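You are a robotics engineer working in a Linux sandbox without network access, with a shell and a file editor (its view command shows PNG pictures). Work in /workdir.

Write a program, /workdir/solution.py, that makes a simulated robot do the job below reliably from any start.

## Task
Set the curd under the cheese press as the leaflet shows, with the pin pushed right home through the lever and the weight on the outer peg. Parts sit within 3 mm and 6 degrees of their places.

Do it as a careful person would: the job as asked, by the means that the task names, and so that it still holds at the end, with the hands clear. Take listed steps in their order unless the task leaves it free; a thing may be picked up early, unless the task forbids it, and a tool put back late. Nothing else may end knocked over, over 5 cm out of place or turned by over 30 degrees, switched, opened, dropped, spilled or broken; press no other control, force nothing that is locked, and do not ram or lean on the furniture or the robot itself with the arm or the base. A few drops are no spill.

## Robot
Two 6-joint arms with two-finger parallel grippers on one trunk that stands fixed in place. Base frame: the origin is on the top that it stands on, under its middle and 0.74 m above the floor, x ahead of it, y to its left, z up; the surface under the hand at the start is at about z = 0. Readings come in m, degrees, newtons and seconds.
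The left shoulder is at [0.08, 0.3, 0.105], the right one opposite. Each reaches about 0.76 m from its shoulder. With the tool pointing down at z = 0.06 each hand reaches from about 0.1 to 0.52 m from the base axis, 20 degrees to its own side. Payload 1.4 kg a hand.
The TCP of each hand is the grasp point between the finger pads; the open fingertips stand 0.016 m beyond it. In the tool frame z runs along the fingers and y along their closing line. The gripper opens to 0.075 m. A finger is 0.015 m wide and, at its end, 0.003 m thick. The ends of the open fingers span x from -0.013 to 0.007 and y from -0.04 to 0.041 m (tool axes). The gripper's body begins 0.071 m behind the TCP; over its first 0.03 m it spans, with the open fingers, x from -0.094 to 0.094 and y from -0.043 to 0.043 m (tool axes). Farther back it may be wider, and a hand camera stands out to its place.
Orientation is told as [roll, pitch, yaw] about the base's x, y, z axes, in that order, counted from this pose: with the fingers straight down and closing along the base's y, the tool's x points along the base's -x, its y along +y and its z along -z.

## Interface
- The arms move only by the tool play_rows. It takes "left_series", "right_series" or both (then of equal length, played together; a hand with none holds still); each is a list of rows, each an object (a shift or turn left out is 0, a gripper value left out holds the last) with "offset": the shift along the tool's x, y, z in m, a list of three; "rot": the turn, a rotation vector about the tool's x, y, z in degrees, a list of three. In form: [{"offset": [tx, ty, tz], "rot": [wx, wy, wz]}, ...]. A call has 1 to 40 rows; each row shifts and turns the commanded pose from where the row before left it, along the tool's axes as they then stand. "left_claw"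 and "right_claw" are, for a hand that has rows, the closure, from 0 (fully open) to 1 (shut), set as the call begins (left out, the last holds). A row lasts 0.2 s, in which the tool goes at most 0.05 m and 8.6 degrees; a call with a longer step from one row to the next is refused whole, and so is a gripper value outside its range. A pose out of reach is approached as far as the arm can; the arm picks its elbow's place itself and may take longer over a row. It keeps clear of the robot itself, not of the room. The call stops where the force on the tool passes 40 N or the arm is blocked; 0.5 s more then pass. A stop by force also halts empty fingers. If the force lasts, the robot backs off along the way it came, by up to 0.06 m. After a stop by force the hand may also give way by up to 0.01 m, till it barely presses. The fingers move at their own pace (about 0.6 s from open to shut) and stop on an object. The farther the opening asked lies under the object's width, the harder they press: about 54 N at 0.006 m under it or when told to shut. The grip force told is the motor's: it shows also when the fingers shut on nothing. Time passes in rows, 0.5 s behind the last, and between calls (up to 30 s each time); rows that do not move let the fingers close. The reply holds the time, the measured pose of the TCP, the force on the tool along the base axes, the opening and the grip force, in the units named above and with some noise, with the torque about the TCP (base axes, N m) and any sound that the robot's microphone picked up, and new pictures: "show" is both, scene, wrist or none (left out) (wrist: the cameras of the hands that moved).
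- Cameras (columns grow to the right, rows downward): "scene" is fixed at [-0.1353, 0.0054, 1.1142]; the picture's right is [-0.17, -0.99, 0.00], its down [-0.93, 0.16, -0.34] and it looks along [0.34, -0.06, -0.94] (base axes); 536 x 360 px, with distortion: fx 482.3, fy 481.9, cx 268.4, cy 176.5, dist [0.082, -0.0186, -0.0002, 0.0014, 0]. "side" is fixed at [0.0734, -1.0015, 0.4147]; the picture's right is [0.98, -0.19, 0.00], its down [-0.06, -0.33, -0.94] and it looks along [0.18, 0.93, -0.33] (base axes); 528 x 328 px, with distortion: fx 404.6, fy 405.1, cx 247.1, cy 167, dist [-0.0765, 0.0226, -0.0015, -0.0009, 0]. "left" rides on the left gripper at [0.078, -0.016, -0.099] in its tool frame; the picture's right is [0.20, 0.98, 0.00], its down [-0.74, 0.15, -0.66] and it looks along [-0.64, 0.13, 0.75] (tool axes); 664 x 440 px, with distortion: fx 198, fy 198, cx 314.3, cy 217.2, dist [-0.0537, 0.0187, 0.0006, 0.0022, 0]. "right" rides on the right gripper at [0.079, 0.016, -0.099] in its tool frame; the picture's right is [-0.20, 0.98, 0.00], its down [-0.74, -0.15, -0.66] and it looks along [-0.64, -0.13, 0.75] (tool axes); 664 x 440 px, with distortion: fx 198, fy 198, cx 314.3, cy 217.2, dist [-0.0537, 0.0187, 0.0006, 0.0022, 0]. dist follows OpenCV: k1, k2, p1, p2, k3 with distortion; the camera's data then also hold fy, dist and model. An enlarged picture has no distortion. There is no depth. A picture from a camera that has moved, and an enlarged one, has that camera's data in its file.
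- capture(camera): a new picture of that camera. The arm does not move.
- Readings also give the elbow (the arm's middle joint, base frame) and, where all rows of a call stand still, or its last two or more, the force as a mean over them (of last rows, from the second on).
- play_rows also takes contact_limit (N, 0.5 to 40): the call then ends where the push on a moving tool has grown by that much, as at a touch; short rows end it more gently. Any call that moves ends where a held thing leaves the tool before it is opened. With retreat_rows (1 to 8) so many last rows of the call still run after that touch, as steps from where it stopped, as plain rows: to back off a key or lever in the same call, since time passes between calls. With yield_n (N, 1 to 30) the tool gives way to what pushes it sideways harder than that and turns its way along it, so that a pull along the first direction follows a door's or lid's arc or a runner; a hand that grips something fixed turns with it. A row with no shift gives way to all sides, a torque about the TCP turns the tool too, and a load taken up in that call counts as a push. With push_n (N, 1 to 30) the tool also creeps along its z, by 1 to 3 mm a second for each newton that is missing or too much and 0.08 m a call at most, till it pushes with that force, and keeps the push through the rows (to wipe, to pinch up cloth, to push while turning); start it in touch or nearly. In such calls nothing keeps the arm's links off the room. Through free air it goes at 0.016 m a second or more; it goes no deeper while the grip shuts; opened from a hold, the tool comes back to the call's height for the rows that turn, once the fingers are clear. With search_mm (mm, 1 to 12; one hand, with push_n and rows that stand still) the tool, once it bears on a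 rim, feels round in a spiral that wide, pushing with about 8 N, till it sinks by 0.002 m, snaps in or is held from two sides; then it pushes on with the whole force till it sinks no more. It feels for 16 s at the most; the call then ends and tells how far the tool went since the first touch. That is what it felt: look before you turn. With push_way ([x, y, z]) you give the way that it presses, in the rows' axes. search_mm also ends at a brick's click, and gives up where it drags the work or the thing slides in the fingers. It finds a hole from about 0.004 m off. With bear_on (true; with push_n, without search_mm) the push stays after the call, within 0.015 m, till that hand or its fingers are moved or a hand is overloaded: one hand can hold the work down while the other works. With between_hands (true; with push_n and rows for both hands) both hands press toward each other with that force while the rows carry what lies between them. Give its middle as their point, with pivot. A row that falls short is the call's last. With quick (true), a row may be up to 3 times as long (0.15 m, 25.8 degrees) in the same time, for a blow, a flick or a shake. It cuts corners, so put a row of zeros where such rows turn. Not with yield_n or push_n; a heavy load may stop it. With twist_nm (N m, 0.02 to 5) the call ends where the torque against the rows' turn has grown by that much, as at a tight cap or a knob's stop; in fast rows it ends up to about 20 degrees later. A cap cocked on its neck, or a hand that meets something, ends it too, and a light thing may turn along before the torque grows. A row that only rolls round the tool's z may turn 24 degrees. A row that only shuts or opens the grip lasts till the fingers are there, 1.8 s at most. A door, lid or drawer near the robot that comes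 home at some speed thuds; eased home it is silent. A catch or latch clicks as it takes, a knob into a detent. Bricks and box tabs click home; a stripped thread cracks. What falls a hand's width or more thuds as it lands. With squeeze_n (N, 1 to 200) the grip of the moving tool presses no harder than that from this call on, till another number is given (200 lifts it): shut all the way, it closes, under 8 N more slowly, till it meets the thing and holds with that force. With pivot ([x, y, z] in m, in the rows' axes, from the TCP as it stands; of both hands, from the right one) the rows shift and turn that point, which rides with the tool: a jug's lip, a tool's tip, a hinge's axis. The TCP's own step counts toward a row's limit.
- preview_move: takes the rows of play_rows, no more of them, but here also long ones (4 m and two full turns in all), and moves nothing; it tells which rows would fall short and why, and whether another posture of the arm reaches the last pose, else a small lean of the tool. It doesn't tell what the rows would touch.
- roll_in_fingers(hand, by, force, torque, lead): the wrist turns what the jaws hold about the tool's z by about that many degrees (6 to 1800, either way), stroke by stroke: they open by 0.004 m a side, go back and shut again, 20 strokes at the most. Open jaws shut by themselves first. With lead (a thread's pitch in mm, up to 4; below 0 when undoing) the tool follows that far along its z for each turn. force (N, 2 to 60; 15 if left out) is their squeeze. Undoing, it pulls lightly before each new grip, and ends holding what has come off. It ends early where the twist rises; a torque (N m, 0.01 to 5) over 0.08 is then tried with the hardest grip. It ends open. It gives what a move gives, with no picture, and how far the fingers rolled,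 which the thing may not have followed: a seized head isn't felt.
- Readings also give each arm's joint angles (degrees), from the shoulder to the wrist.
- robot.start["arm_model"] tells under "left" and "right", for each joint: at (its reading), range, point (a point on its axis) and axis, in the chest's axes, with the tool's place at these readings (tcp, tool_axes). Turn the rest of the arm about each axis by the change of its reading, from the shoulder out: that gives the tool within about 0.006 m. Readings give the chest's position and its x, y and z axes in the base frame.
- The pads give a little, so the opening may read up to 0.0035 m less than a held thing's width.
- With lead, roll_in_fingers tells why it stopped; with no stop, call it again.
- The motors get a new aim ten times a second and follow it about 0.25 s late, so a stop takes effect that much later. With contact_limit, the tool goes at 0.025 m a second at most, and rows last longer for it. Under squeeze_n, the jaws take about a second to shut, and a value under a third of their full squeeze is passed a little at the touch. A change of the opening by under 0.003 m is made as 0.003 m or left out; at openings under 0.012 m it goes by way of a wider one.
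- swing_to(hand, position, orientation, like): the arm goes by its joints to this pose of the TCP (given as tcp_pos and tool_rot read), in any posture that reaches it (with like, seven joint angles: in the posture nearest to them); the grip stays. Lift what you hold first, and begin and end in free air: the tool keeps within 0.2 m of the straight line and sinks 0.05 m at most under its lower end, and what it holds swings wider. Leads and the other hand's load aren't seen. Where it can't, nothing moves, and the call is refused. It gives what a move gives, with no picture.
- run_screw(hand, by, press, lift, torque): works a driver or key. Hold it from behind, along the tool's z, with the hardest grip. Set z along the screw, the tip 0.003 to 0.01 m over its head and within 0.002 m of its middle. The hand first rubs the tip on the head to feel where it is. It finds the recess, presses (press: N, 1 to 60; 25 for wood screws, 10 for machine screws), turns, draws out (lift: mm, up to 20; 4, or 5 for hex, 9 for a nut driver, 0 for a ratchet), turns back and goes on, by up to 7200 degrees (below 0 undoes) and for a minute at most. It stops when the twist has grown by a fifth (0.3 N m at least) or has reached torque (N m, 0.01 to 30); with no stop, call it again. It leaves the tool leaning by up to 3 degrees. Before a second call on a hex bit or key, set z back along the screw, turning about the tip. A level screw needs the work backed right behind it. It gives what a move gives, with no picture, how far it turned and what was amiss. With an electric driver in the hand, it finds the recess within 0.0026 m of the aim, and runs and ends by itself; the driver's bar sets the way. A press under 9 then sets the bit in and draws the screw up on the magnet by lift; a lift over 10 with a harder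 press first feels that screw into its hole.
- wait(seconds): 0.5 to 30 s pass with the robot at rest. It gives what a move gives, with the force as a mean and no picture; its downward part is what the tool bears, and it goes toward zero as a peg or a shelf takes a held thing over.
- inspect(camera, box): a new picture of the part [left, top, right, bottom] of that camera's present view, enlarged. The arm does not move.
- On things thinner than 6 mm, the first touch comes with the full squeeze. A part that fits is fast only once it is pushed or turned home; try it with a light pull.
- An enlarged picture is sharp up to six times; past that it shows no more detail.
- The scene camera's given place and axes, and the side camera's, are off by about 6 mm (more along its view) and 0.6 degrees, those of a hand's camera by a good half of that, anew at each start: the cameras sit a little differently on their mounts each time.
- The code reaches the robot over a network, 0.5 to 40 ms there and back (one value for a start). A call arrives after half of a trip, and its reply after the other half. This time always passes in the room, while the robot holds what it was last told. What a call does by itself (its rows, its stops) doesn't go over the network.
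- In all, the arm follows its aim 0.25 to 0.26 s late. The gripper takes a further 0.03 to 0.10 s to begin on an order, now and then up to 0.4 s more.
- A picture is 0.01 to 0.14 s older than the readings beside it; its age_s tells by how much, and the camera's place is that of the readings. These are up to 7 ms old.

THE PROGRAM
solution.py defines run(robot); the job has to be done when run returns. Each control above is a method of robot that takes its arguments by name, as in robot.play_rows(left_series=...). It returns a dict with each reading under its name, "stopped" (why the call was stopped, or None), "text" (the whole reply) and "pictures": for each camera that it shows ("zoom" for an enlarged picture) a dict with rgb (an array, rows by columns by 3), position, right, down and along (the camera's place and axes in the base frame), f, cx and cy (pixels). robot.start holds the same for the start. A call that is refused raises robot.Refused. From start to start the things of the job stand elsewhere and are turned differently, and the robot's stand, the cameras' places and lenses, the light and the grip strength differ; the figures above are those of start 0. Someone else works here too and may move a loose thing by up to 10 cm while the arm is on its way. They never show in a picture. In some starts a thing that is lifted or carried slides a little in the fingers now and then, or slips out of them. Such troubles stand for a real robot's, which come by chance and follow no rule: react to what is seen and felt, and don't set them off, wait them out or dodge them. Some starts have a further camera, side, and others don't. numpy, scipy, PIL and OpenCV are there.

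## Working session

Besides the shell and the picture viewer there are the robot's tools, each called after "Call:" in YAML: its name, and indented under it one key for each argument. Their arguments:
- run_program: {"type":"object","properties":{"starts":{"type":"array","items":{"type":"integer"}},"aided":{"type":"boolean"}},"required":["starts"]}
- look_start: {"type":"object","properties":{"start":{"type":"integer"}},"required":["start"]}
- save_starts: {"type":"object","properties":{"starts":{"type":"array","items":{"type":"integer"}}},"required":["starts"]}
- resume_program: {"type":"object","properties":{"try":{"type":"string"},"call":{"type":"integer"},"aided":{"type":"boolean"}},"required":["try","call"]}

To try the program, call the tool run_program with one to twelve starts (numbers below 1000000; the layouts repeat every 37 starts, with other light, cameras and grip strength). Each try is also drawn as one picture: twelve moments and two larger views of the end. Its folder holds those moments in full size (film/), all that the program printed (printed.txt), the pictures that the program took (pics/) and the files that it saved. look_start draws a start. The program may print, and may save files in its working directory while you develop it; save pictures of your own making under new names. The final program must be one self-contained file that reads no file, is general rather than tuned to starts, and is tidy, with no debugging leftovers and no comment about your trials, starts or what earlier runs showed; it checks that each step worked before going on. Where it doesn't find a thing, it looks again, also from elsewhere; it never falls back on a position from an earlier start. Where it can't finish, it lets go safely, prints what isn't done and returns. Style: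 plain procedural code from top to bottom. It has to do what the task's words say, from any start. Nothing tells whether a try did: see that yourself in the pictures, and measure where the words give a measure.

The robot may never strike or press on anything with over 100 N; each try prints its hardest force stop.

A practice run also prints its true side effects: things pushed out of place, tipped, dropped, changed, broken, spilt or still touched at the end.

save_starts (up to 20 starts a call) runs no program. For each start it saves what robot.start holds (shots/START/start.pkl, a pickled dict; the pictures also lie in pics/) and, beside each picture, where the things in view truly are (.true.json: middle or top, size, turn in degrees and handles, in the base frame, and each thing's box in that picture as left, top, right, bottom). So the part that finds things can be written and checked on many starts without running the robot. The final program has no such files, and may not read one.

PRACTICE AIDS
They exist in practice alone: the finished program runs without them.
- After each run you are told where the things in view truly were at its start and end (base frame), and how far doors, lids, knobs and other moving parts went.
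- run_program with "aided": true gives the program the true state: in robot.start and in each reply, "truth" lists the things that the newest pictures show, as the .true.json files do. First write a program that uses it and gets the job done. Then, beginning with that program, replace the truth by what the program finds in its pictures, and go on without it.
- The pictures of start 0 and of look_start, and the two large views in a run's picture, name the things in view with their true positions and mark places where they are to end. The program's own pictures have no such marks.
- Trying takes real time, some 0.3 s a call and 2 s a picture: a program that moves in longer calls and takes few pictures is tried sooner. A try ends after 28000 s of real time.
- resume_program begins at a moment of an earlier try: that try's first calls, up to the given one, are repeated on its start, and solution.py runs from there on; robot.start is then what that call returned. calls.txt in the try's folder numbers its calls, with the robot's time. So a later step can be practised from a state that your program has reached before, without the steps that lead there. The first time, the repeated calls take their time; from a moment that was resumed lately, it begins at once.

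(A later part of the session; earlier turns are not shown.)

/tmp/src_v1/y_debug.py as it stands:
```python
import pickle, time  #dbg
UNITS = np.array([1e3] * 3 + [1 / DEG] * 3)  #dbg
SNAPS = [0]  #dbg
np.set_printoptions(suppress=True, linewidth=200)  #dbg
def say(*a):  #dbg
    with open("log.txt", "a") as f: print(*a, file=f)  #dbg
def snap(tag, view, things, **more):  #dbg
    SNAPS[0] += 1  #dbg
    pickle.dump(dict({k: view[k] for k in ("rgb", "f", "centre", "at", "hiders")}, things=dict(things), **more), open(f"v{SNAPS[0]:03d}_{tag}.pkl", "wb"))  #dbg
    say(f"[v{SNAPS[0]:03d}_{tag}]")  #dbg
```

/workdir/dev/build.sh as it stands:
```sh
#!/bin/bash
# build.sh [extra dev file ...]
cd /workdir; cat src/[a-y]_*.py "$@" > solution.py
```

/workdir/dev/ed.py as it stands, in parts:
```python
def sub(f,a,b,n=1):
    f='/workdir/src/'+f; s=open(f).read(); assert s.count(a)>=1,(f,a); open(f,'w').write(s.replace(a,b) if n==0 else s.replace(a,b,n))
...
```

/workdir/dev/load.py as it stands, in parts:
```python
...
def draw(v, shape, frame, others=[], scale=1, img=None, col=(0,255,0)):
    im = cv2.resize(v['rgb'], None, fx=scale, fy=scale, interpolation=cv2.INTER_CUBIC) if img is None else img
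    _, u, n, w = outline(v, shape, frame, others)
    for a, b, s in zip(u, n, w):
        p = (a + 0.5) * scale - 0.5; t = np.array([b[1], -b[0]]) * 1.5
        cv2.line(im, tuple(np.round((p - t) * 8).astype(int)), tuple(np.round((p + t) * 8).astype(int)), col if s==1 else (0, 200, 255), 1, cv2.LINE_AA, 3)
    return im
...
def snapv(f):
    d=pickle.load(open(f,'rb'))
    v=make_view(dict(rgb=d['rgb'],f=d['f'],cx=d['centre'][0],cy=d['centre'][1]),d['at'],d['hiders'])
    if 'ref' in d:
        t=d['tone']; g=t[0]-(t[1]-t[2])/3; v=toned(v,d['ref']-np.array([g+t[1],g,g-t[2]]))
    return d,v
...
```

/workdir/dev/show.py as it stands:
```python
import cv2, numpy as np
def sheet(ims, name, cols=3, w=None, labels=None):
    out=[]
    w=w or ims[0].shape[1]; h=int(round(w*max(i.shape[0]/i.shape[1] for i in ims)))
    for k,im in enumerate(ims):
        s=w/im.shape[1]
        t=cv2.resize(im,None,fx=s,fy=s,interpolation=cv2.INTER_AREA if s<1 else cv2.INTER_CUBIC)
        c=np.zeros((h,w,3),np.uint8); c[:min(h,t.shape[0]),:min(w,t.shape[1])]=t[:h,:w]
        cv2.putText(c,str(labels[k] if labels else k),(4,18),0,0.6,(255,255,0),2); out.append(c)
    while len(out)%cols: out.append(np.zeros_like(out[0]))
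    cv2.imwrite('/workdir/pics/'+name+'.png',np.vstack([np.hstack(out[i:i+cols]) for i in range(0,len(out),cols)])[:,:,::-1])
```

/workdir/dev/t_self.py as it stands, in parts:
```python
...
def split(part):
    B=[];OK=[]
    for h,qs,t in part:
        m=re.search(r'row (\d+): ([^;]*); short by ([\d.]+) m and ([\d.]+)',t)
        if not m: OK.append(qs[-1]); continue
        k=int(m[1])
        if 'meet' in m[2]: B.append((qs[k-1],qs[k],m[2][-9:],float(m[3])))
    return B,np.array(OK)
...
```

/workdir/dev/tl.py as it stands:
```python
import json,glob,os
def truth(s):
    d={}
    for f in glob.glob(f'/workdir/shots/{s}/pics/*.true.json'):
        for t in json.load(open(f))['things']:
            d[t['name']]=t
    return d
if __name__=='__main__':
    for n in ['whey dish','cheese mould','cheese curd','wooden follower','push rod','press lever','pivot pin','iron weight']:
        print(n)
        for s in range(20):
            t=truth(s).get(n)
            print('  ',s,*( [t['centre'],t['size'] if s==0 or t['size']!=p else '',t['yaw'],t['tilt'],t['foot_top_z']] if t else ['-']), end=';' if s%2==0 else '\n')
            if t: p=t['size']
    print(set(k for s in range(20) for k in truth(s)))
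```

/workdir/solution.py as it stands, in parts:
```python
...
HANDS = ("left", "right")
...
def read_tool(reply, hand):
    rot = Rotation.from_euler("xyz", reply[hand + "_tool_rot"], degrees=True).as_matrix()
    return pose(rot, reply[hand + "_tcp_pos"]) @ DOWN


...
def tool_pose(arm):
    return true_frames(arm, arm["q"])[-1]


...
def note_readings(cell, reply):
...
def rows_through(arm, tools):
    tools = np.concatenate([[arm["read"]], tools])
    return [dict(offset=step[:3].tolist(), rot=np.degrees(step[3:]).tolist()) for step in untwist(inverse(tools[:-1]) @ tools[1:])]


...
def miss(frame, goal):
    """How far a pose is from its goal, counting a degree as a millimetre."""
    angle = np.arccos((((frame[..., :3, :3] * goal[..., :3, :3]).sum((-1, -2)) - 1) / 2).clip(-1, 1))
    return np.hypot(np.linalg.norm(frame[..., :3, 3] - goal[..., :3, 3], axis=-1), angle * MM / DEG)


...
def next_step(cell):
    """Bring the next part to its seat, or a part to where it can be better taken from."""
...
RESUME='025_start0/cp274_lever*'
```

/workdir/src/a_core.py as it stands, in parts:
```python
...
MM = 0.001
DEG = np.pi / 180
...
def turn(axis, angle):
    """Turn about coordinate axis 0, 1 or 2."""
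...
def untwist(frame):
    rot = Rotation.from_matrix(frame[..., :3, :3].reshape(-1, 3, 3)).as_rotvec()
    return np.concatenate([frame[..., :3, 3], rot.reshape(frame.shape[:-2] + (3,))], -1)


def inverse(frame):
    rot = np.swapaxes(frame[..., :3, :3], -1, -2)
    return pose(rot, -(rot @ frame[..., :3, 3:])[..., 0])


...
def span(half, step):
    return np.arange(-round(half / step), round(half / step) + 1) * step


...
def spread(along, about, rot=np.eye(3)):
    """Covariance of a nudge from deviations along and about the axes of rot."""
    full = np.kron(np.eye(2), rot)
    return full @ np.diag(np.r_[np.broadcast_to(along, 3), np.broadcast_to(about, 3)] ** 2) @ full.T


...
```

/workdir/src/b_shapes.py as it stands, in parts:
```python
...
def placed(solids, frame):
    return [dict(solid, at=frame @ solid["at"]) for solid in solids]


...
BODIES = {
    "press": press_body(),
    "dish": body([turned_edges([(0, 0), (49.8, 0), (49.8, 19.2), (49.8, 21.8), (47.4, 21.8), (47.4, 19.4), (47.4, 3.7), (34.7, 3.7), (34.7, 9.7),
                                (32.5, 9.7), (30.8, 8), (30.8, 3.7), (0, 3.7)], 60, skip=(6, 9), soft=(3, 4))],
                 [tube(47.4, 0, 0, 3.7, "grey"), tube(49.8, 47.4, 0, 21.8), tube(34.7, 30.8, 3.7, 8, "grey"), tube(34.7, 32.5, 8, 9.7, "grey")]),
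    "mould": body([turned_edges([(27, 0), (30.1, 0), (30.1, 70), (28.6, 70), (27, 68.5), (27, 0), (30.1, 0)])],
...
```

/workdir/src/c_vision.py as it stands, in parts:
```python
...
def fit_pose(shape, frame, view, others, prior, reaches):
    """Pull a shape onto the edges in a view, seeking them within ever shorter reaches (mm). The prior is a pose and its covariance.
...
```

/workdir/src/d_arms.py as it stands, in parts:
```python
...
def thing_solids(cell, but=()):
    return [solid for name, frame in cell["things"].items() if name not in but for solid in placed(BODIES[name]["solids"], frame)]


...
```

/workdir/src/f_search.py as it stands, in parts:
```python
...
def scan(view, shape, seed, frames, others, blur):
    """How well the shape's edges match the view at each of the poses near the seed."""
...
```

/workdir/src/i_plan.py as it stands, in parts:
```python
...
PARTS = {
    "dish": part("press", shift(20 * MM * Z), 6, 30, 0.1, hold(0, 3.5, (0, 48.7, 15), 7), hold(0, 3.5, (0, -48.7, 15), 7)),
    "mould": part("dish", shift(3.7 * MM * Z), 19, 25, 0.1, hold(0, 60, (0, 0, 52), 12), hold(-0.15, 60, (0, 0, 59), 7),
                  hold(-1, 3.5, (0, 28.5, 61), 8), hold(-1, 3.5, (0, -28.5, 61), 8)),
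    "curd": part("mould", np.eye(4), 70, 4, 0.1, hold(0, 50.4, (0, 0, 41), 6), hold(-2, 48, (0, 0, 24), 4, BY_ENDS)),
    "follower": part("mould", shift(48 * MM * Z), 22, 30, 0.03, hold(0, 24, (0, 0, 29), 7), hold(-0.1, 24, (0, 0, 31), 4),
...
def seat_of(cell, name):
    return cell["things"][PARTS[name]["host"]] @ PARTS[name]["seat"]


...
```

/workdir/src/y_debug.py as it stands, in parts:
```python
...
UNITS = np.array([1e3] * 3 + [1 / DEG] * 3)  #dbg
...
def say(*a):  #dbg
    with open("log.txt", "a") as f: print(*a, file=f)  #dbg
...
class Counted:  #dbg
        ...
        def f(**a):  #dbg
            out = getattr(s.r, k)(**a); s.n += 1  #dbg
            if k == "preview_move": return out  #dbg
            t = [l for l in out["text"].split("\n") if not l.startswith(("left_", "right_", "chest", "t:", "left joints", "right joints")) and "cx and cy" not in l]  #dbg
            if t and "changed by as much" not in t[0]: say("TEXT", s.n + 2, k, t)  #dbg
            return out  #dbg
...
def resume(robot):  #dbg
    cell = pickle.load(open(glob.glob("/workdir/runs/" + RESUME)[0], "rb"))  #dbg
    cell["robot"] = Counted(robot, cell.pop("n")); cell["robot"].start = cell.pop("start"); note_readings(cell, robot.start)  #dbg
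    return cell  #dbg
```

```bash
cd /workdir/dev; cat > t_host.py <<'E'
from load import *
ims=[];labs=[]
for d in sorted(glob.glob('/workdir/runs/02[345]_start*')):
    hs=sorted(glob.glob(d+'/v*host_lever.pkl'))
    if not hs: continue
    h=hs[0]; n=int(h.split('/v')[-1][:3]); p=f'{d}/v{n-1:03d}_press.pkl'
    cell=pickle.load(open(sorted(glob.glob(d+'/cp*_weight.pkl'))[-1],'rb'))
    seen=pickle.load(open(p,'rb'))['things']['press']; offset=seen@inverse(cell['things']['press'])
    D,v=snapv(h); old=D['things']['lever']; nom=offset@seat_of(cell,'lever')
    g=f'{d}/v{n+1:03d}_grip_weight.pkl'; G=pickle.load(open(g,'rb'))
    others=placed(thing_solids(cell,['lever','weight']),offset)+placed(BODIES['weight']['solids'],G['things']['weight'])
    peg=lambda f: untwist(inverse(nom@PARTS['weight']['seat'])@f@PARTS['weight']['seat'])*UNITS
    prior=nom, spread(np.array([0.8,0.6,0.6])*MM,np.array([0.4,0.25,1.5])*DEG,nom[:3,:3])
    starts=nom@turn(2,span(2,0.25)*DEG)
    st=starts[scan(v,BODIES['lever'],nom,starts,others,MM).argmax()]
    new,_,share=fit_pose(BODIES['lever'],st,v,others,prior,(3,2,1.5,1,0.7))
    new2,_,share2=fit_pose(BODIES['lever'],nom,v,others,prior,(5,4,3,2,1.5,1,0.7))
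    print(d[-11:],peg(old)[:3].round(1),'scan',peg(st)[1].round(1),peg(new).round(1),round(share,2),'|',peg(new2)[:3].round(1),round(share2,2))
    ims.append(draw(v,BODIES['lever'],new,others)); labs.append(d[-11:])
sheet(ims[9:15],'a',cols=3,w=660,labels=labs[9:15])
E
python t_host.py
```

```text
023_start11 [ 0.5 -1.1 -0.2] scan -2.7 [ 0.2 -1.  -0.1  0.1 -0.  -0.2] 0.68 | [ 0.2 -1.1 -0. ] 0.67
023_start12 [ 0.7  1.2 -3.1] scan -1.8 [ 0.4 -1.7 -0.2  0.1 -0.  -0.4] 0.7 | [ 0.4 -1.7 -0.2] 0.69
023_start15 [-1.5  1.4 -3. ] scan -1.8 [-0.6 -1.7 -0.1 -0.1  0.1 -0.6] 0.6 | [-0.9 -1.9  0.1] 0.65
023_start18 [-1.2 -3.   1. ] scan -3.7 [-0.1 -1.3 -0.7  0.   0.1 -0.4] 0.78 | [-0.1 -1.3 -0.7] 0.78
024_start14 [ 0.5 -1.3 -0. ] scan -0.9 [ 0.3 -0.4 -0.8 -0.   0.1 -0.2] 0.66 | [ 0.9 -0.4 -0.8] 0.65
/024_start3 [ 1.8 -1.   0.2] scan 0.9 [-0.2  0.1 -0.9 -0.1  0.2 -0. ] 0.56 | [-0.3  0.2 -0.9] 0.58
/024_start4 [-1.5 -1.3 -0.8] scan -2.7 [ 0.5 -1.7 -0.1  0.  -0.  -0.4] 0.66 | [ 0.4 -1.6 -0.1] 0.66
/024_start5 [-0.2 -1.3 -0. ] scan -1.8 [ 0.5 -0.7 -0.4  0.   0.  -0.2] 0.63 | [ 0.6 -0.7 -0.4] 0.63
/024_start7 [-1.1 -1.2 -0.6] scan -2.7 [ 0.4 -1.5 -0.1  0.1 -0.  -0.4] 0.65 | [ 0.6 -1.5 -0.1] 0.66
/024_start9 [ 1.2 -1.2 -0.1] scan 0.0 [ 0.7 -0.7 -0.7 -0.1  0.2 -0.3] 0.71 | [ 0.7 -0.7 -0.7] 0.7
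/025_start0 [-0.4 -3.2 -0.4] scan -2.7 [ 0.4 -2.8 -0.6  0.   0.1 -0.8] 0.65 | [ 0.8 -2.8 -0.6] 0.7
025_start10 [-0.2 -2.  -0.5] scan -1.8 [ 0.  -1.6 -0.8 -0.1  0.1 -0.4] 0.69 | [ 0.  -1.6 -0.8] 0.69
025_start13 [-1.3 -0.7 -0.5] scan -0.9 [ 0.6 -0.6 -0.4  0.   0.  -0.2] 0.69 | [ 0.5 -0.6 -0.4] 0.69
025_start16 [-0.7 -1.3 -0.2] scan -0.9 [ 0.7 -0.9 -0.5  0.   0.1 -0.3] 0.68 | [ 0.7 -0.9 -0.5] 0.68
025_start17 [-1.2 -1.1 -0.2] scan -0.9 [ 0.4 -1.2 -0.1  0.  -0.  -0.3] 0.69 | [ 0.4 -1.2 -0.1] 0.68
025_start19 [ 0.1 -2.3  1.1] scan -0.0 [ 0.4 -0.6 -0.5  0.   0.1 -0.2] 0.67 | [ 0.4 -0.5 -0.5] 0.68
/025_start2 [ 0.8 -0.8 -0.1] scan -1.8 [ 0.2 -1.  -0.   0.1 -0.  -0.2] 0.63 | [ 0.3 -1.  -0.1] 0.63
025_start38 [ 1.1 -2.  -0.1] scan -1.8 [ 0.7 -1.6 -0.6  0.   0.1 -0.4] 0.69 | [ 0.8 -1.6 -0.6] 0.68
025_start42 [ 0.2 -0.6 -0.4] scan -0.9 [-0.2 -0.2 -0.8  0.   0.1 -0. ] 0.66 | [ 0.5 -0.4 -0.5] 0.58
025_start43 [ 1.4 -1.  -0.5] scan -0.9 [-0.1 -0.8 -0.7  0.   0.1 -0.3] 0.68 | [-0.  -0.8 -0.7] 0.69
/025_start8 [ 0.5 -1.3  0.3] scan -0.9 [ 0.2 -0.7 -0.5  0.   0.  -0.2] 0.68 | [ 0.2 -0.7 -0.5] 0.68
/025_start9 [-0.7 -1.8 -0.3] scan -0.0 [ 0.8 -0.2 -1.1 -0.1  0.2 -0.1] 0.7 | [ 0.8 -0.2 -1.1] 0.71
```

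View /workdir/pics/a.png

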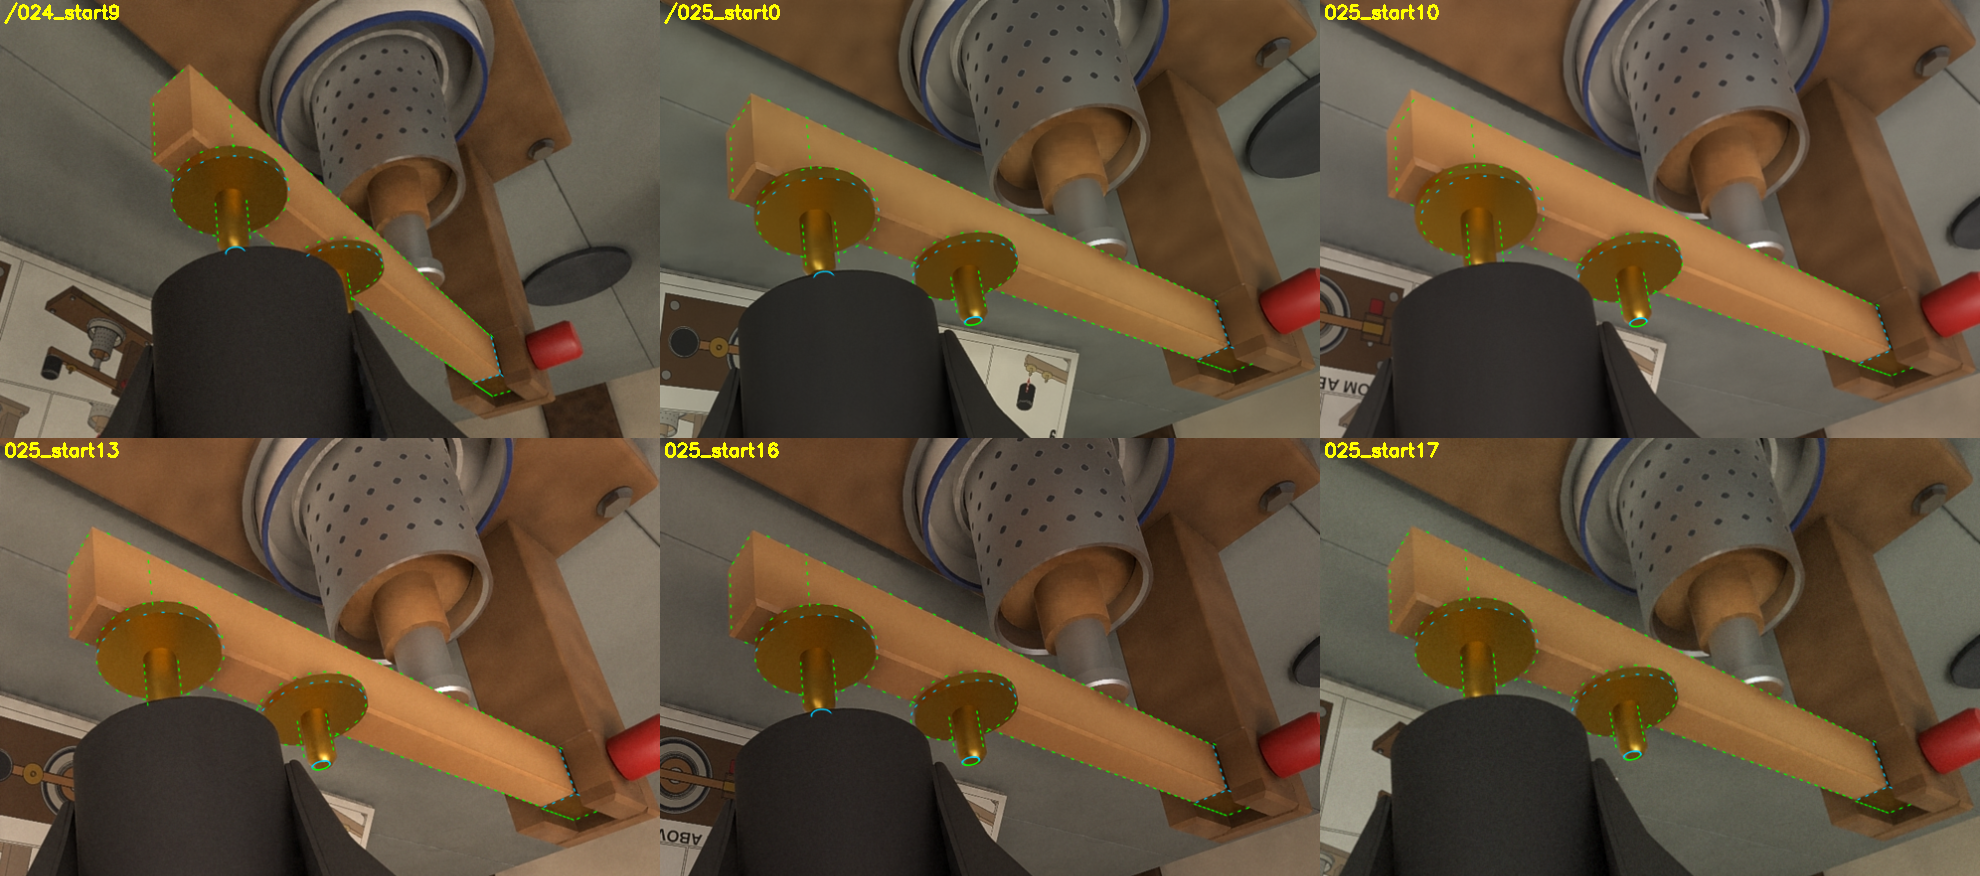

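```bash
cd /workdir/dev; python - <<'E'
from ed import *
sub('y_debug.py','''    cell = pickle.load(open(glob.glob("/workdir/runs/" + RESUME)[0], "rb"))  #dbg
''','''    cell = min((pickle.load(open(f, "rb")) for p in RESUME.split() for f in glob.glob("/workdir/runs/" + p)), key=lambda c: sum(miss(c["arms"][h]["read"], read_tool(robot.start, h)) for h in HANDS if h + "_tcp_pos" in robot.start))  #dbg
''')
E
cd ..; cat dev/ed.py; cat > dev/x_lev.py <<'E'
_play = play
def play(cell, arm, tools, **options):
    out = _play(cell, arm, tools, **options)
    if cell.get("watch"):
        r = cell["robot"].r.capture(camera=arm["hand"])
        t = r["truth"]
        t = t["things"] if isinstance(t, dict) else t
        est = tool_pose(arm) @ arm["grip"] if arm["held"] == "weight" else None
        say("TRUTH", [(th["centre"], th["tilt"]) for th in t if th["name"] in ("press lever", "iron weight")], arm["gap"], np.round(untwist(tool_pose(arm))[:3] * 1000, 1),
                    None if est is None else np.round(untwist(est)[:3] * 1000, 1))
    return out
_slide_in = slide_in
def slide_in(cell, arm, name, seat, way, aside):
    cell["watch"] = True
    say("seat", np.round(untwist(seat) * UNITS, 1), np.round(untwist(cell["things"]["press"]) * UNITS, 1))
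    return _slide_in(cell, arm, name, seat, way, aside)
def run(robot):
    cell = resume(robot)
    next_step(cell)
E
dev/build.sh dev/x_lev.py; echo "RESUME='025_start0/cp*_weight* 025_start17/cp*_weight* 025_start19/cp*_weight*'" >> solution.py; ls runs/025_start{0,17,19}/cp*weight*
```

```text
def sub(f,a,b,n=1):
    f='/workdir/src/'+f; s=open(f).read(); assert s.count(a)>=1,(f,a); open(f,'w').write(s.replace(a,b) if n==0 else s.replace(a,b,n))
def put(f,name,text):
    """replace top-level def name (up to the next top-level statement) by text"""
    import re
    f='/workdir/src/'+f; s=open(f).read(); a=s.index('\ndef '+name+'(')+1
    m=re.search(r'\n\n\n(?=\S)|\n*\Z',s[a:]); open(f,'w').write(s[:a]+text.strip('\n')+s[a+m.start():] if text.strip() else s[:a]+s[a+m.end():])
runs/025_start0/cp369_weight.pkl
runs/025_start17/cp402_weight.pkl
runs/025_start19/cp385_weight.pkl
```

Call:
resume_program:
  try: "025_start0"
  call: 369
  aided: true

```text
start 0: the program ran to its end; ended at 509 s after 44 calls; force stops 0; side effects: none; picture: runs/027_start0/film.png
truly, at the start (base frame, m): whey dish middle [0.366, 0.279, 0.011], turned 107.0 degrees; cheese mould middle [0.405, -0.037, 0.035], turned 160.0 degrees; cheese curd middle [0.247, 0.169, 0.031], turned 98.0 degrees; wooden follower middle [0.09, -0.454, 0.018], turned 125.0 degrees; push rod middle [0.137, -0.185, 0.022], turned -126.0 degrees; press lever middle [0.446, -0.326, 0.035], turned -69.0 degrees; pivot pin middle [0.318, -0.195, 0.01], turned -40.0 degrees; iron weight middle [0.284, -0.349, 0.023], turned -163.0 degrees; lever rest middle [0.447, -0.328, 0.007], turned -69.0 degrees; pin rest middle [0.3, -0.275, 0.014], turned -90.0 degrees; rod rest middle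 [0.205, -0.365, 0.01], turned -90.0 degrees; curd slate middle [0.208, 0.183, 0.004], turned -63.0 degrees; ripening cheese middle [0.6, -0.415, 0.034], turned -90.0 degrees; leaflet middle [0.589, 0.1, 0.133], turned -85.0 degrees; ripening cheese middle [0.6, -0.49, 0.034], turned -90.0 degrees; ripening slats middle [0.6, -0.49, 0.007], turned -90.0 degrees
truly, at the end (base frame, m): whey dish middle [0.249, -0.035, 0.031], turned 61.0 degrees; cheese mould middle [0.249, -0.034, 0.059], turned -155.0 degrees; wooden follower middle [0.249, -0.033, 0.09], turned -41.0 degrees; push rod middle [0.249, -0.034, 0.116], turned 174.0 degrees; press lever middle [0.248, -0.053, 0.158], turned -91.0 degrees; pivot pin middle [0.242, 0.055, 0.15], turned -90.0 degrees; iron weight middle [0.246, -0.157, 0.183], turned -74.0 degrees; pin rest middle [0.3, -0.275, 0.014], turned -90.0 degrees; rod rest middle [0.205, -0.365, 0.01], turned -90.0 degrees; curd slate middle [0.208, 0.183, 0.004], turned -63.0 degrees; lever rest middle [0.447, -0.328, 0.007], turned -69.0 degrees; leaflet middle [0.589, 0.1, 0.133], turned -85.0 degrees
```

Call:
resume_program:
  try: "025_start17"
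  call: 402
  aided: true

```text
start 17: the program ran to its end; ended at 540 s after 39 calls; force stops 0; side effects: none; picture: runs/028_start17/film.png
truly, at the start (base frame, m): whey dish middle [0.413, 0.249, 0.011], turned 21.0 degrees; cheese mould middle [0.163, 0.085, 0.035], turned -117.0 degrees; cheese curd middle [0.202, 0.179, 0.024], turned -105.0 degrees; wooden follower middle [0.255, -0.426, 0.018], turned -130.0 degrees; push rod middle [0.184, -0.003, 0.022], turned 88.0 degrees; press lever middle [0.472, -0.105, 0.028], turned 91.0 degrees; pivot pin middle [0.354, -0.154, 0.01], turned -73.0 degrees; iron weight middle [0.221, -0.202, 0.023], turned 83.0 degrees; lever rest middle [0.44, -0.281, 0.007], turned -99.0 degrees; pin rest middle [0.35, -0.225, 0.014], turned -90.0 degrees; curd slate middle [0.275, 0.345, 0.004], turned -90.0 degrees; rod rest middle [0.255, -0.315, 0.01], turned -90.0 degrees; ripening cheese middle [0.65, -0.365, 0.034], turned -90.0 degrees; ripening cheese middle [0.65, -0.44, 0.034], turned -90.0 degrees; ripening slats middle [0.65, -0.44, 0.007], turned -90.0 degrees; ripening cheese middle [0.65, -0.515, 0.034], turned -90.0 degrees
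truly, at the end (base frame, m): whey dish middle [0.3, 0.016, 0.031], turned -9.0 degrees; cheese mould middle [0.301, 0.015, 0.059], turned -117.0 degrees; cheese curd middle [0.3, 0.014, 0.048], turned -134.0 degrees; wooden follower middle [0.3, 0.015, 0.09], turned -41.0 degrees; push rod middle [0.3, 0.015, 0.116], turned 73.0 degrees; press lever middle [0.299, -0.003, 0.158], turned -91.0 degrees; pivot pin middle [0.292, 0.105, 0.15], turned -90.0 degrees; iron weight middle [0.298, -0.107, 0.183], turned 52.0 degrees; pin rest middle [0.35, -0.225, 0.014], turned -90.0 degrees; rod rest middle [0.255, -0.315, 0.01], turned -90.0 degrees; lever rest middle [0.44, -0.281, 0.007], turned -99.0 degrees; leaflet middle [0.622, -0.011, 0.133], turned -94.0 degrees
```

```bash
cd /workdir; for d in 027_start0 028_start17; do grep -v "^\[v" runs/$d/log.txt | tr -s ' ' | sed -n '/^host/,$p' | cut -c1-200; done
```

```text
host lever 0.66 [ 0. -0. -0.1 0. 0. 0.3]
grip weight 0.96 0.96 [ 0. 0. -0. -0. 0. 0.] 0.0447
seat [ 247.5 -155. 163.3 -0.4 0.1 -91.4] [251.1 -35.1 0. -0. -0. -90.1]
TRUTH [([0.249, -0.053, 0.158], 0), ([0.247, -0.154, 0.205], 0)] 0.0447 [ 243.5 -159. 207.1] [ 247.4 -154.8 182.7]
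TRUTH [([0.249, -0.053, 0.158], 0), ([0.247, -0.154, 0.205], 0)] 0.0447 [ 243.7 -159.1 207.2] [ 247.7 -155. 182.8]
TRUTH [([0.249, -0.053, 0.158], 0), ([0.247, -0.154, 0.205], 0)] 0.0447 [ 243.4 -158.7 207.4] [ 247.3 -154.5 183. ]
TRUTH [([0.249, -0.053, 0.158], 0), ([0.247, -0.154, 0.206], 0)] 0.0447 [ 243.9 -159.2 207.6] [ 247.9 -155. 183.3]
settle [-0.24 0.1 0.1 -0.06 0.03 0.03] 4
TRUTH [([0.249, -0.053, 0.158], 0), ([0.248, -0.155, 0.187], 0)] 0.0447 [ 244.1 -159.5 188.6] [ 248. -155.4 164.2]
feel [-0.6 0.4 -0.9 0. -0. -0.1] [ 3.4 2.6 -0.5] None
grip weight 0.98 0.98 [-0.1 -0. 0.1 0. -0. -0. ] 0.0447
inside weight [0.9 0.8 0. ]
TEXT 401 play_rows ["right hand out of reach, approached as far as the arm can: row 1 (row 1: the arm can't take that pose from this posture; short by 0.0 m and 4.0 degrees)"]
TRUTH [([0.248, -0.053, 0.158], 1), ([0.246, -0.157, 0.183], 1)] 0.0578 [ 240.2 -161.5 185.6] [ 243.7 -157.5 161.1]
TRUTH [([0.248, -0.053, 0.158], 1), ([0.246, -0.157, 0.183], 1)] 0.0578 [ 236.1 -168.8 231.5] None
TRUTH [([0.248, -0.053, 0.158], 1), ([0.246, -0.157, 0.183], 1)] 0.0578 [ 239.1 -105. 255.4] None
press 0.89 [-0.1 -1.7 -0. -0.1 0.1 -0.2]
placed weight [0.91 0.98 0.98] [ 1.8 1.1 -4.4 -0.2 1.6 0. ]
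seated weight [-4.4 2.1 1.6]
host lever 0.65 [-0.2 0. -0.2 0.1 0.1 0.2]
grip weight 0.97 0.97 [-0. 0. 0. -0.1 0. 0. ] 0.0442
seat [ 298.4 -103.3 163.9 -0.5 -0.1 -90.7] [300.8 15.1 0. 0. 0. -90. ]
TRUTH [([0.3, -0.003, 0.158], 0), ([0.299, -0.104, 0.205], 1)] 0.0442 [ 295.2 -107. 207.2] [ 298.7 -103. 182.8]
TRUTH [([0.3, -0.003, 0.158], 0), ([0.299, -0.104, 0.206], 1)] 0.0442 [ 295. -107.5 208.2] [ 298.6 -103.4 183.8]
settle [-0.01 0.16 0.08 0.16 0.05 0.09] 2
TRUTH [([0.3, -0.002, 0.158], 0), ([0.3, -0.104, 0.186], 0)] 0.0442 [ 295.6 -108.2 188.3] [ 299.3 -104.1 163.9]
feel [-0.7 0.8 -0. -0.1 0.3 0.4] [ 4.4 4.1 -0.3] None
grip weight 0.98 0.98 [-0.1 -0.1 0.1 0. -0. -0. ] 0.0442
inside weight [0. 1.2 0.3]
TEXT 431 play_rows ["right hand out of reach, approached as far as the arm can: row 1 (row 1: the arm can't take that pose from this posture; short by 0.0 m and 4.0 degrees)"]
TRUTH [([0.299, -0.003, 0.158], 1), ([0.298, -0.107, 0.183], 1)] 0.0582 [ 292.3 -111.1 185.5] [ 295.7 -107.2 161. ]
TRUTH [([0.299, -0.003, 0.158], 1), ([0.298, -0.107, 0.183], 1)] 0.0582 [ 287.1 -115.1 233.9] None
TRUTH [([0.299, -0.003, 0.158], 1), ([0.298, -0.107, 0.183], 1)] 0.0582 [ 265.8 -134.5 267.5] None
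press 0.82 [-1. 0.2 -0.5 0. 0. -0. ]
placed weight [0.66 0.96 0.98] [ 1.6 -0.4 -4.5 -0. 1.7 -0. ]
seated weight [-4.5 1.6 1.7]
```

```bash
cd /workdir; grep -h -B2 "^TEXT" runs/025_*/log.txt | grep -v "^\[v\|^--" | tr -s ' ' | cut -c1-210 | grep -A0 "^TEXT" | sed 's/TEXT [0-9]* //' | sed 's/row [0-9]*/row N/g' | sort | uniq -c | sort -rn | head -30; for s in 0 2 13 16 17 19 8 10 9 38 42 43; do echo -n "$s: "; sed -n '/===== weight/,$p' runs/025_start$s/log.txt | grep "^plan\|^TEXT" | tail -2 | tr -s ' ' | cut -c1-60 | tr '\n' ' '; echo; done
```

```text
     35 --
      9 play_rows ["right hand out of reach, approached as far as the arm can: row N (row N: the arm can't take that pose from this posture; short by 0.021 m and 3.0 degrees)"]
      6 play_rows ["right hand out of reach, approached as far as the arm can: row N (row N: the arm can't take that pose from this posture; short by 0.023 m and 3.0 degrees)"]
      5 play_rows ["right hand out of reach, approached as far as the arm can: row N (row N: the arm can't take that pose from this posture; short by 0.028 m and 4.0 degrees)"]
      4 play_rows ["right hand out of reach, approached as far as the arm can: row N (row N: the arm can't take that pose from this posture; short by 0.024 m and 4.0 degrees)"]
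      4 play_rows ["left hand out of reach, approached as far as the arm can: row N (row N: the arm can't take that pose from this posture; short by 0.027 m and 4.0 degrees)"]
      3 play_rows ["right hand out of reach, approached as far as the arm can: row N (row N: the arm can't take that pose from this posture; short by 0.02 m and 3.0 degrees)"]
      2 play_rows ['stopped in row N (right hand): the held thing left the tool; the commanded pose is now the measured one']
      2 play_rows ['stopped in row N (left hand): the held thing left the tool; the commanded pose is now the measured one']
      2 play_rows ["right hand out of reach, approached as far as the arm can: row N (row N: the arm can't take that pose from this posture; short by 0.029 m and 4.0 degrees)"]
      2 play_rows ["right hand out of reach, approached as far as the arm can: row N (row N: the arm can't take that pose from this posture; short by 0.025 m and 4.0 degrees)"]
      2 play_rows ["right hand out of reach, approached as far as the arm can: row N (row N: the arm can't take that pose from this posture; short by 0.024 m and 3.0 degrees)"]
      2 play_rows ["right hand out of reach, approached as far as the arm can: row N (row N: the arm can't take that pose from this posture; short by 0.014 m and 1.0 degrees)"]
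      2 play_rows ["right hand out of reach, approached as far as the arm can: row N (row N: the arm can't take that pose from this posture; short by 0.0 m and 4.0 degrees)"]
      2 play_rows ["right hand out of reach, approached as far as the arm can: row N (row N: the arm can't take that pose from this posture; short by 0.0 m and 3.0 degrees)"]
      2 play_rows ["left hand out of reach, approached as far as the arm can: row N (row N: the arm can't take that pose from this posture; short by 0.026 m and 4.0 degrees)"]
      2 play_rows ["left hand out of reach, approached as far as the arm can: row N (row N: the arm can't take that pose from this posture; short by 0.024 m and 4.0 degrees)"]
      2 play_rows ["left hand out of reach, approached as far as the arm can: row N (row N: the arm can't take that pose from this posture; short by 0.021 m and 3.0 degrees)"]
      1 play_rows ["right hand out of reach, approached as far as the arm can: row N (row N: the arm can't take that pose from this posture; short by 0.03 m and 4.0 degrees)"]
      1 play_rows ["right hand out of reach, approached as far as the arm can: row N (row N: the arm can't take that pose from this posture; short by 0.027 m and 4.0 degrees)"]
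      1 play_rows ["right hand out of reach, approached as far as the arm can: row N (row N: the arm can't take that pose from this posture; short by 0.026 m and 4.0 degrees)"]
      1 play_rows ["right hand out of reach, approached as far as the arm can: row N (row N: the arm can't take that pose from this posture; short by 0.022 m and 3.0 degrees)"]
      1 play_rows ["left hand out of reach, approached as far as the arm can: row N (row N: the arm can't take that pose from this posture; short by 0.03 m and 4.0 degrees)"]
      1 play_rows ["left hand out of reach, approached as far as the arm can: row N (row N: the arm can't take that pose from this posture; short by 0.022 m and 3.0 degrees)"]
0: plan right 2.82 0 [ 36. -24. 111. 64. -4. -7.] vetoes 0 TEXT 402 play_rows ["right hand out of reach, approached as  
2: plan right 5.82 15 [-39. 6. 124. 20. 4. 7.] vetoes 0 plan right 2.93 0 [ 23. -21. 109. 61. 4. 8.] vetoes 0 
13: plan right 2.93 0 [ 38. -8. 100. 60. -3. -5.] vetoes 0 TEXT 430 play_rows ["right hand out of reach, approached as  
16: plan right 5.83 15 [ 7. -12. 140. 18. -2. -11.] vetoes 0 plan right 2.93 0 [50. -4. 95. 55. 6. 1.] vetoes 0 
17: plan right 2.93 0 [38. -8. 99. 60. -3. -6.] vetoes 0 TEXT 432 play_rows ["right hand out of reach, approached as  
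19: plan right 5.73 15 [ 22. -28. 149. 36. -27. -47.] vetoes 0 plan right 2.94 0 [47. -6. 96. 55. -1. 5.] vetoes 0 
8: plan right 5.84 15 [ -5. -17. 144. 21. -4. -3.] vetoes 0 plan right 2.93 0 [ 38. -11. 102. 58. -5. -4.] vetoes 0 
10: plan right 2.93 0 [ 52. -8. 100. 60. 3. 7.] vetoes 0 TEXT 412 play_rows ["right hand out of reach, approached as  
9: plan right 2.94 0 [ 54. -11. 101. 56. -1. -3.] vetoes 0 TEXT 386 play_rows ["right hand out of reach, approached as  
38: plan right 2.93 0 [ 39. -12. 102. 57. -4. -3.] vetoes 0 TEXT 390 play_rows ["right hand out of reach, approached as  
42: plan right 5.85 15 [-25. -13. 141. 18. -4. -8.] vetoes 0 plan right 2.93 0 [ 22. -24. 109. 60. -3. -5.] vetoes 0 
43: plan right 2.94 0 [ 33. -18. 106. 59. 2. 4.] vetoes 0 TEXT 436 play_rows ["right hand out of reach, approached as  
```

```bash
cd /workdir; grep -B3 "^TEXT.*short by 0\.0 m\|^TEXT.*short by 0\.00" runs/02[345]_*/log.txt | grep -v "\[v[0-9]\|^--" | tr -s ' ' | sed "s/hand out of reach, approached as far as the arm can//; s/the arm can't take that pose from this posture//; s/runs.//; s/.log.txt//" | grep -B1 TEXT | grep -v "^--" | cut -c1-170
```

```text
025_start0-inside weight [-0.1 1.1 0.4]
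025_start0:TEXT 402 play_rows ["right : row 1 (row 1: ; short by 0.0 m and 3.0 degrees)"]
025_start10-inside weight [-0.6 0.4 0.4]
025_start10:TEXT 412 play_rows ["right : row 1 (row 1: ; short by 0.0 m and 4.0 degrees)"]
025_start13-inside weight [-0.2 1.3 0.4]
025_start13:TEXT 430 play_rows ["right : row 1 (row 1: ; short by 0.0 m and 3.0 degrees)"]
025_start17-inside weight [0.4 0.3 0.5]
025_start17:TEXT 432 play_rows ["right : row 1 (row 1: ; short by 0.0 m and 4.0 degrees)"]
```

```bash
cd /workdir; grep -B3 "^TEXT" runs/025_start{9,38,43}/log.txt | tail -n +1 | grep -A1 "inside weight\|seated weight" | cut -c1-250; cat > dev/x_lev.py <<'E'
def let_go(cell, arm):
    R = cell["robot"].r
    z = [dict(offset=[0, 0, 0], rot=[0, 0, 0])]
    say("q", np.degrees(arm["q"]).round(2), np.round(untwist(arm["read"]) * UNITS, 1))
    say(rows_through(arm, np.array([arm["read"]] * 2)))
    say(R.preview_move(right_series=z * 2)["text"])
    r = R.play_rows(right_series=z * 2); note_readings(cell, r); say(r["text"])
    say("q", np.degrees(arm["q"]).round(2), np.round(untwist(arm["read"]) * UNITS, 1))
    r = R.play_rows(right_series=z * 2, right_claw=0.22, squeeze_n=30); note_readings(cell, r); say(r["text"])
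    say("q", np.degrees(arm["q"]).round(2), np.round(untwist(arm["read"]) * UNITS, 1))
    r = R.play_rows(right_series=z * 2); note_readings(cell, r); say(r["text"])
    say("q", np.degrees(arm["q"]).round(2), np.round(untwist(arm["read"]) * UNITS, 1))
    raise SystemExit
def run(robot):
    cell = resume(robot)
    try: next_step(cell)
    except SystemExit: pass
E
dev/build.sh dev/x_lev.py; echo "RESUME='025_start0/cp*_weight* 025_start17/cp*_weight* 025_start19/cp*_weight*'" >> solution.py
```

```text
runs/025_start9/log.txt-seated weight [-4.3  2.7  2. ]
runs/025_start9/log.txt:TEXT 386 play_rows ["right hand out of reach, approached as far as the arm can: row 7 (row 7: the arm can't take that pose from this posture; short by 0.025 m and 4.0 degrees)"]
--
runs/025_start38/log.txt-seated weight [-4.4  1.7  1.4]
runs/025_start38/log.txt:TEXT 390 play_rows ["right hand out of reach, approached as far as the arm can: row 7 (row 7: the arm can't take that pose from this posture; short by 0.021 m and 3.0 degrees)"]
--
runs/025_start43/log.txt-seated weight [-4.   1.6  1.4]
runs/025_start43/log.txt:TEXT 436 play_rows ["right hand out of reach, approached as far as the arm can: row 7 (row 7: the arm can't take that pose from this posture; short by 0.029 m and 4.0 degrees)"]
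```

Call:
resume_program:
  try: "025_start17"
  call: 402

```text
start 17: the program ran to its end; ended at 544 s after 41 calls; force stops 0; side effects: none; picture: runs/029_start17/film.png
truly, at the start (base frame, m): whey dish middle [0.413, 0.249, 0.011], turned 21.0 degrees; cheese mould middle [0.163, 0.085, 0.035], turned -117.0 degrees; cheese curd middle [0.202, 0.179, 0.024], turned -105.0 degrees; wooden follower middle [0.255, -0.426, 0.018], turned -130.0 degrees; push rod middle [0.184, -0.003, 0.022], turned 88.0 degrees; press lever middle [0.472, -0.105, 0.028], turned 91.0 degrees; pivot pin middle [0.354, -0.154, 0.01], turned -73.0 degrees; iron weight middle [0.221, -0.202, 0.023], turned 83.0 degrees; lever rest middle [0.44, -0.281, 0.007], turned -99.0 degrees; pin rest middle [0.35, -0.225, 0.014], turned -90.0 degrees; curd slate middle [0.275, 0.345, 0.004], turned -90.0 degrees; rod rest middle [0.255, -0.315, 0.01], turned -90.0 degrees; ripening cheese middle [0.65, -0.365, 0.034], turned -90.0 degrees; ripening cheese middle [0.65, -0.44, 0.034], turned -90.0 degrees; ripening slats middle [0.65, -0.44, 0.007], turned -90.0 degrees; ripening cheese middle [0.65, -0.515, 0.034], turned -90.0 degrees
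truly, at the end (base frame, m): whey dish middle [0.3, 0.016, 0.031], turned -9.0 degrees; cheese mould middle [0.301, 0.015, 0.059], turned -117.0 degrees; wooden follower middle [0.3, 0.015, 0.09], turned -41.0 degrees; push rod middle [0.299, 0.015, 0.116], turned 73.0 degrees; press lever middle [0.299, -0.003, 0.158], turned -91.0 degrees; pivot pin middle [0.292, 0.105, 0.15], turned -90.0 degrees; iron weight middle [0.297, -0.106, 0.182], turned 53.0 degrees; pin rest middle [0.35, -0.225, 0.014], turned -90.0 degrees; rod rest middle [0.255, -0.315, 0.01], turned -90.0 degrees; lever rest middle [0.44, -0.281, 0.007], turned -99.0 degrees; leaflet middle [0.622, -0.011, 0.133], turned -94.0 degrees
```

```bash
cd /workdir; grep -v "^\[v" runs/029_start17/log.txt | tr -s ' ' | sed -n '/^inside/,$p' | grep -v "^left\|^chest\|elbow" | cut -c1-300
```

```text
inside weight [-0.6 1.4 0.6]
q [37.58 -7.97 99.45 60.6 -3.29 -6.37] [ 297.9 -111. 187.2 -58.4 141.8 14.5]
[{'offset': [0.0, 0.0, 0.0], 'rot': [0.0, 0.0, 0.0]}, {'offset': [0.0, 0.0, 0.0], 'rot': [0.0, 0.0, 0.0]}]
every row is in reach
t: 541.6
right_tcp_pos: [0.2979, -0.1111, 0.1871]
right_tool_rot: [-0.1, -28.0, 44.8]
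right_contact_force: [3.0, 1.7, -1.4]
right_mean force: [2.59, 2.66, -1.63]
right_wrist_torque: [-0.03, 0.08, -0.04]
right_finger_gap: 0.0442
right_grip_force: 51.8
right_joint angles: [37.6, -7.9, 0.0, 99.5, 60.6, 86.7, -6.4]
right joints allow a turn about the tool's z of: [130.0, -110.0]
q [37.57 -7.9 99.38 60.69 -3.29 -6.39] [ 297.9 -111.1 187.1 -58.4 141.9 14.5]
t: 543.4
right_tcp_pos: [0.2955, -0.1132, 0.1851]
right_tool_rot: [0.0, -27.1, 44.8]
right_contact_force: [0.3, -1.1, -0.6]
right_mean force: [-0.25, 0.05, -0.31]
right_wrist_torque: [-0.01, -0.05, 0.02]
right_finger_gap: 0.0582
right_grip_force: 0.0
right_joint angles: [37.6, -7.8, 0.0, 99.6, 61.4, 86.8, -6.4]
right hand out of reach, approached as far as the arm can: row 1 (row 1: the arm can't take that pose from this posture; short by 0.0 m and 4.0 degrees)
right joints allow a turn about the tool's z of: [130.0, -110.0]
q [37.54 -7.83 99.52 61.39 -3.3 -6.47] [ 295.5 -113.2 185.1 -58.8 142.7 14.2]
t: 544.3
right_tcp_pos: [0.2955, -0.1132, 0.1851]
right_tool_rot: [0.0, -27.1, 44.8]
right_contact_force: [-0.1, 0.3, 0.0]
right_mean force: [-0.09, 0.16, -0.11]
right_wrist_torque: [0.03, 0.02, 0.01]
right_finger_gap: 0.0582
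right_grip_force: 0.0
right_joint angles: [37.6, -7.8, 0.0, 99.6, 61.4, 86.8, -6.4]
right joints allow a turn about the tool's z of: [130.0, -110.0]
q [37.54 -7.83 99.52 61.39 -3.3 -6.47] [ 295.5 -113.2 185.1 -58.8 142.7 14.2]
```

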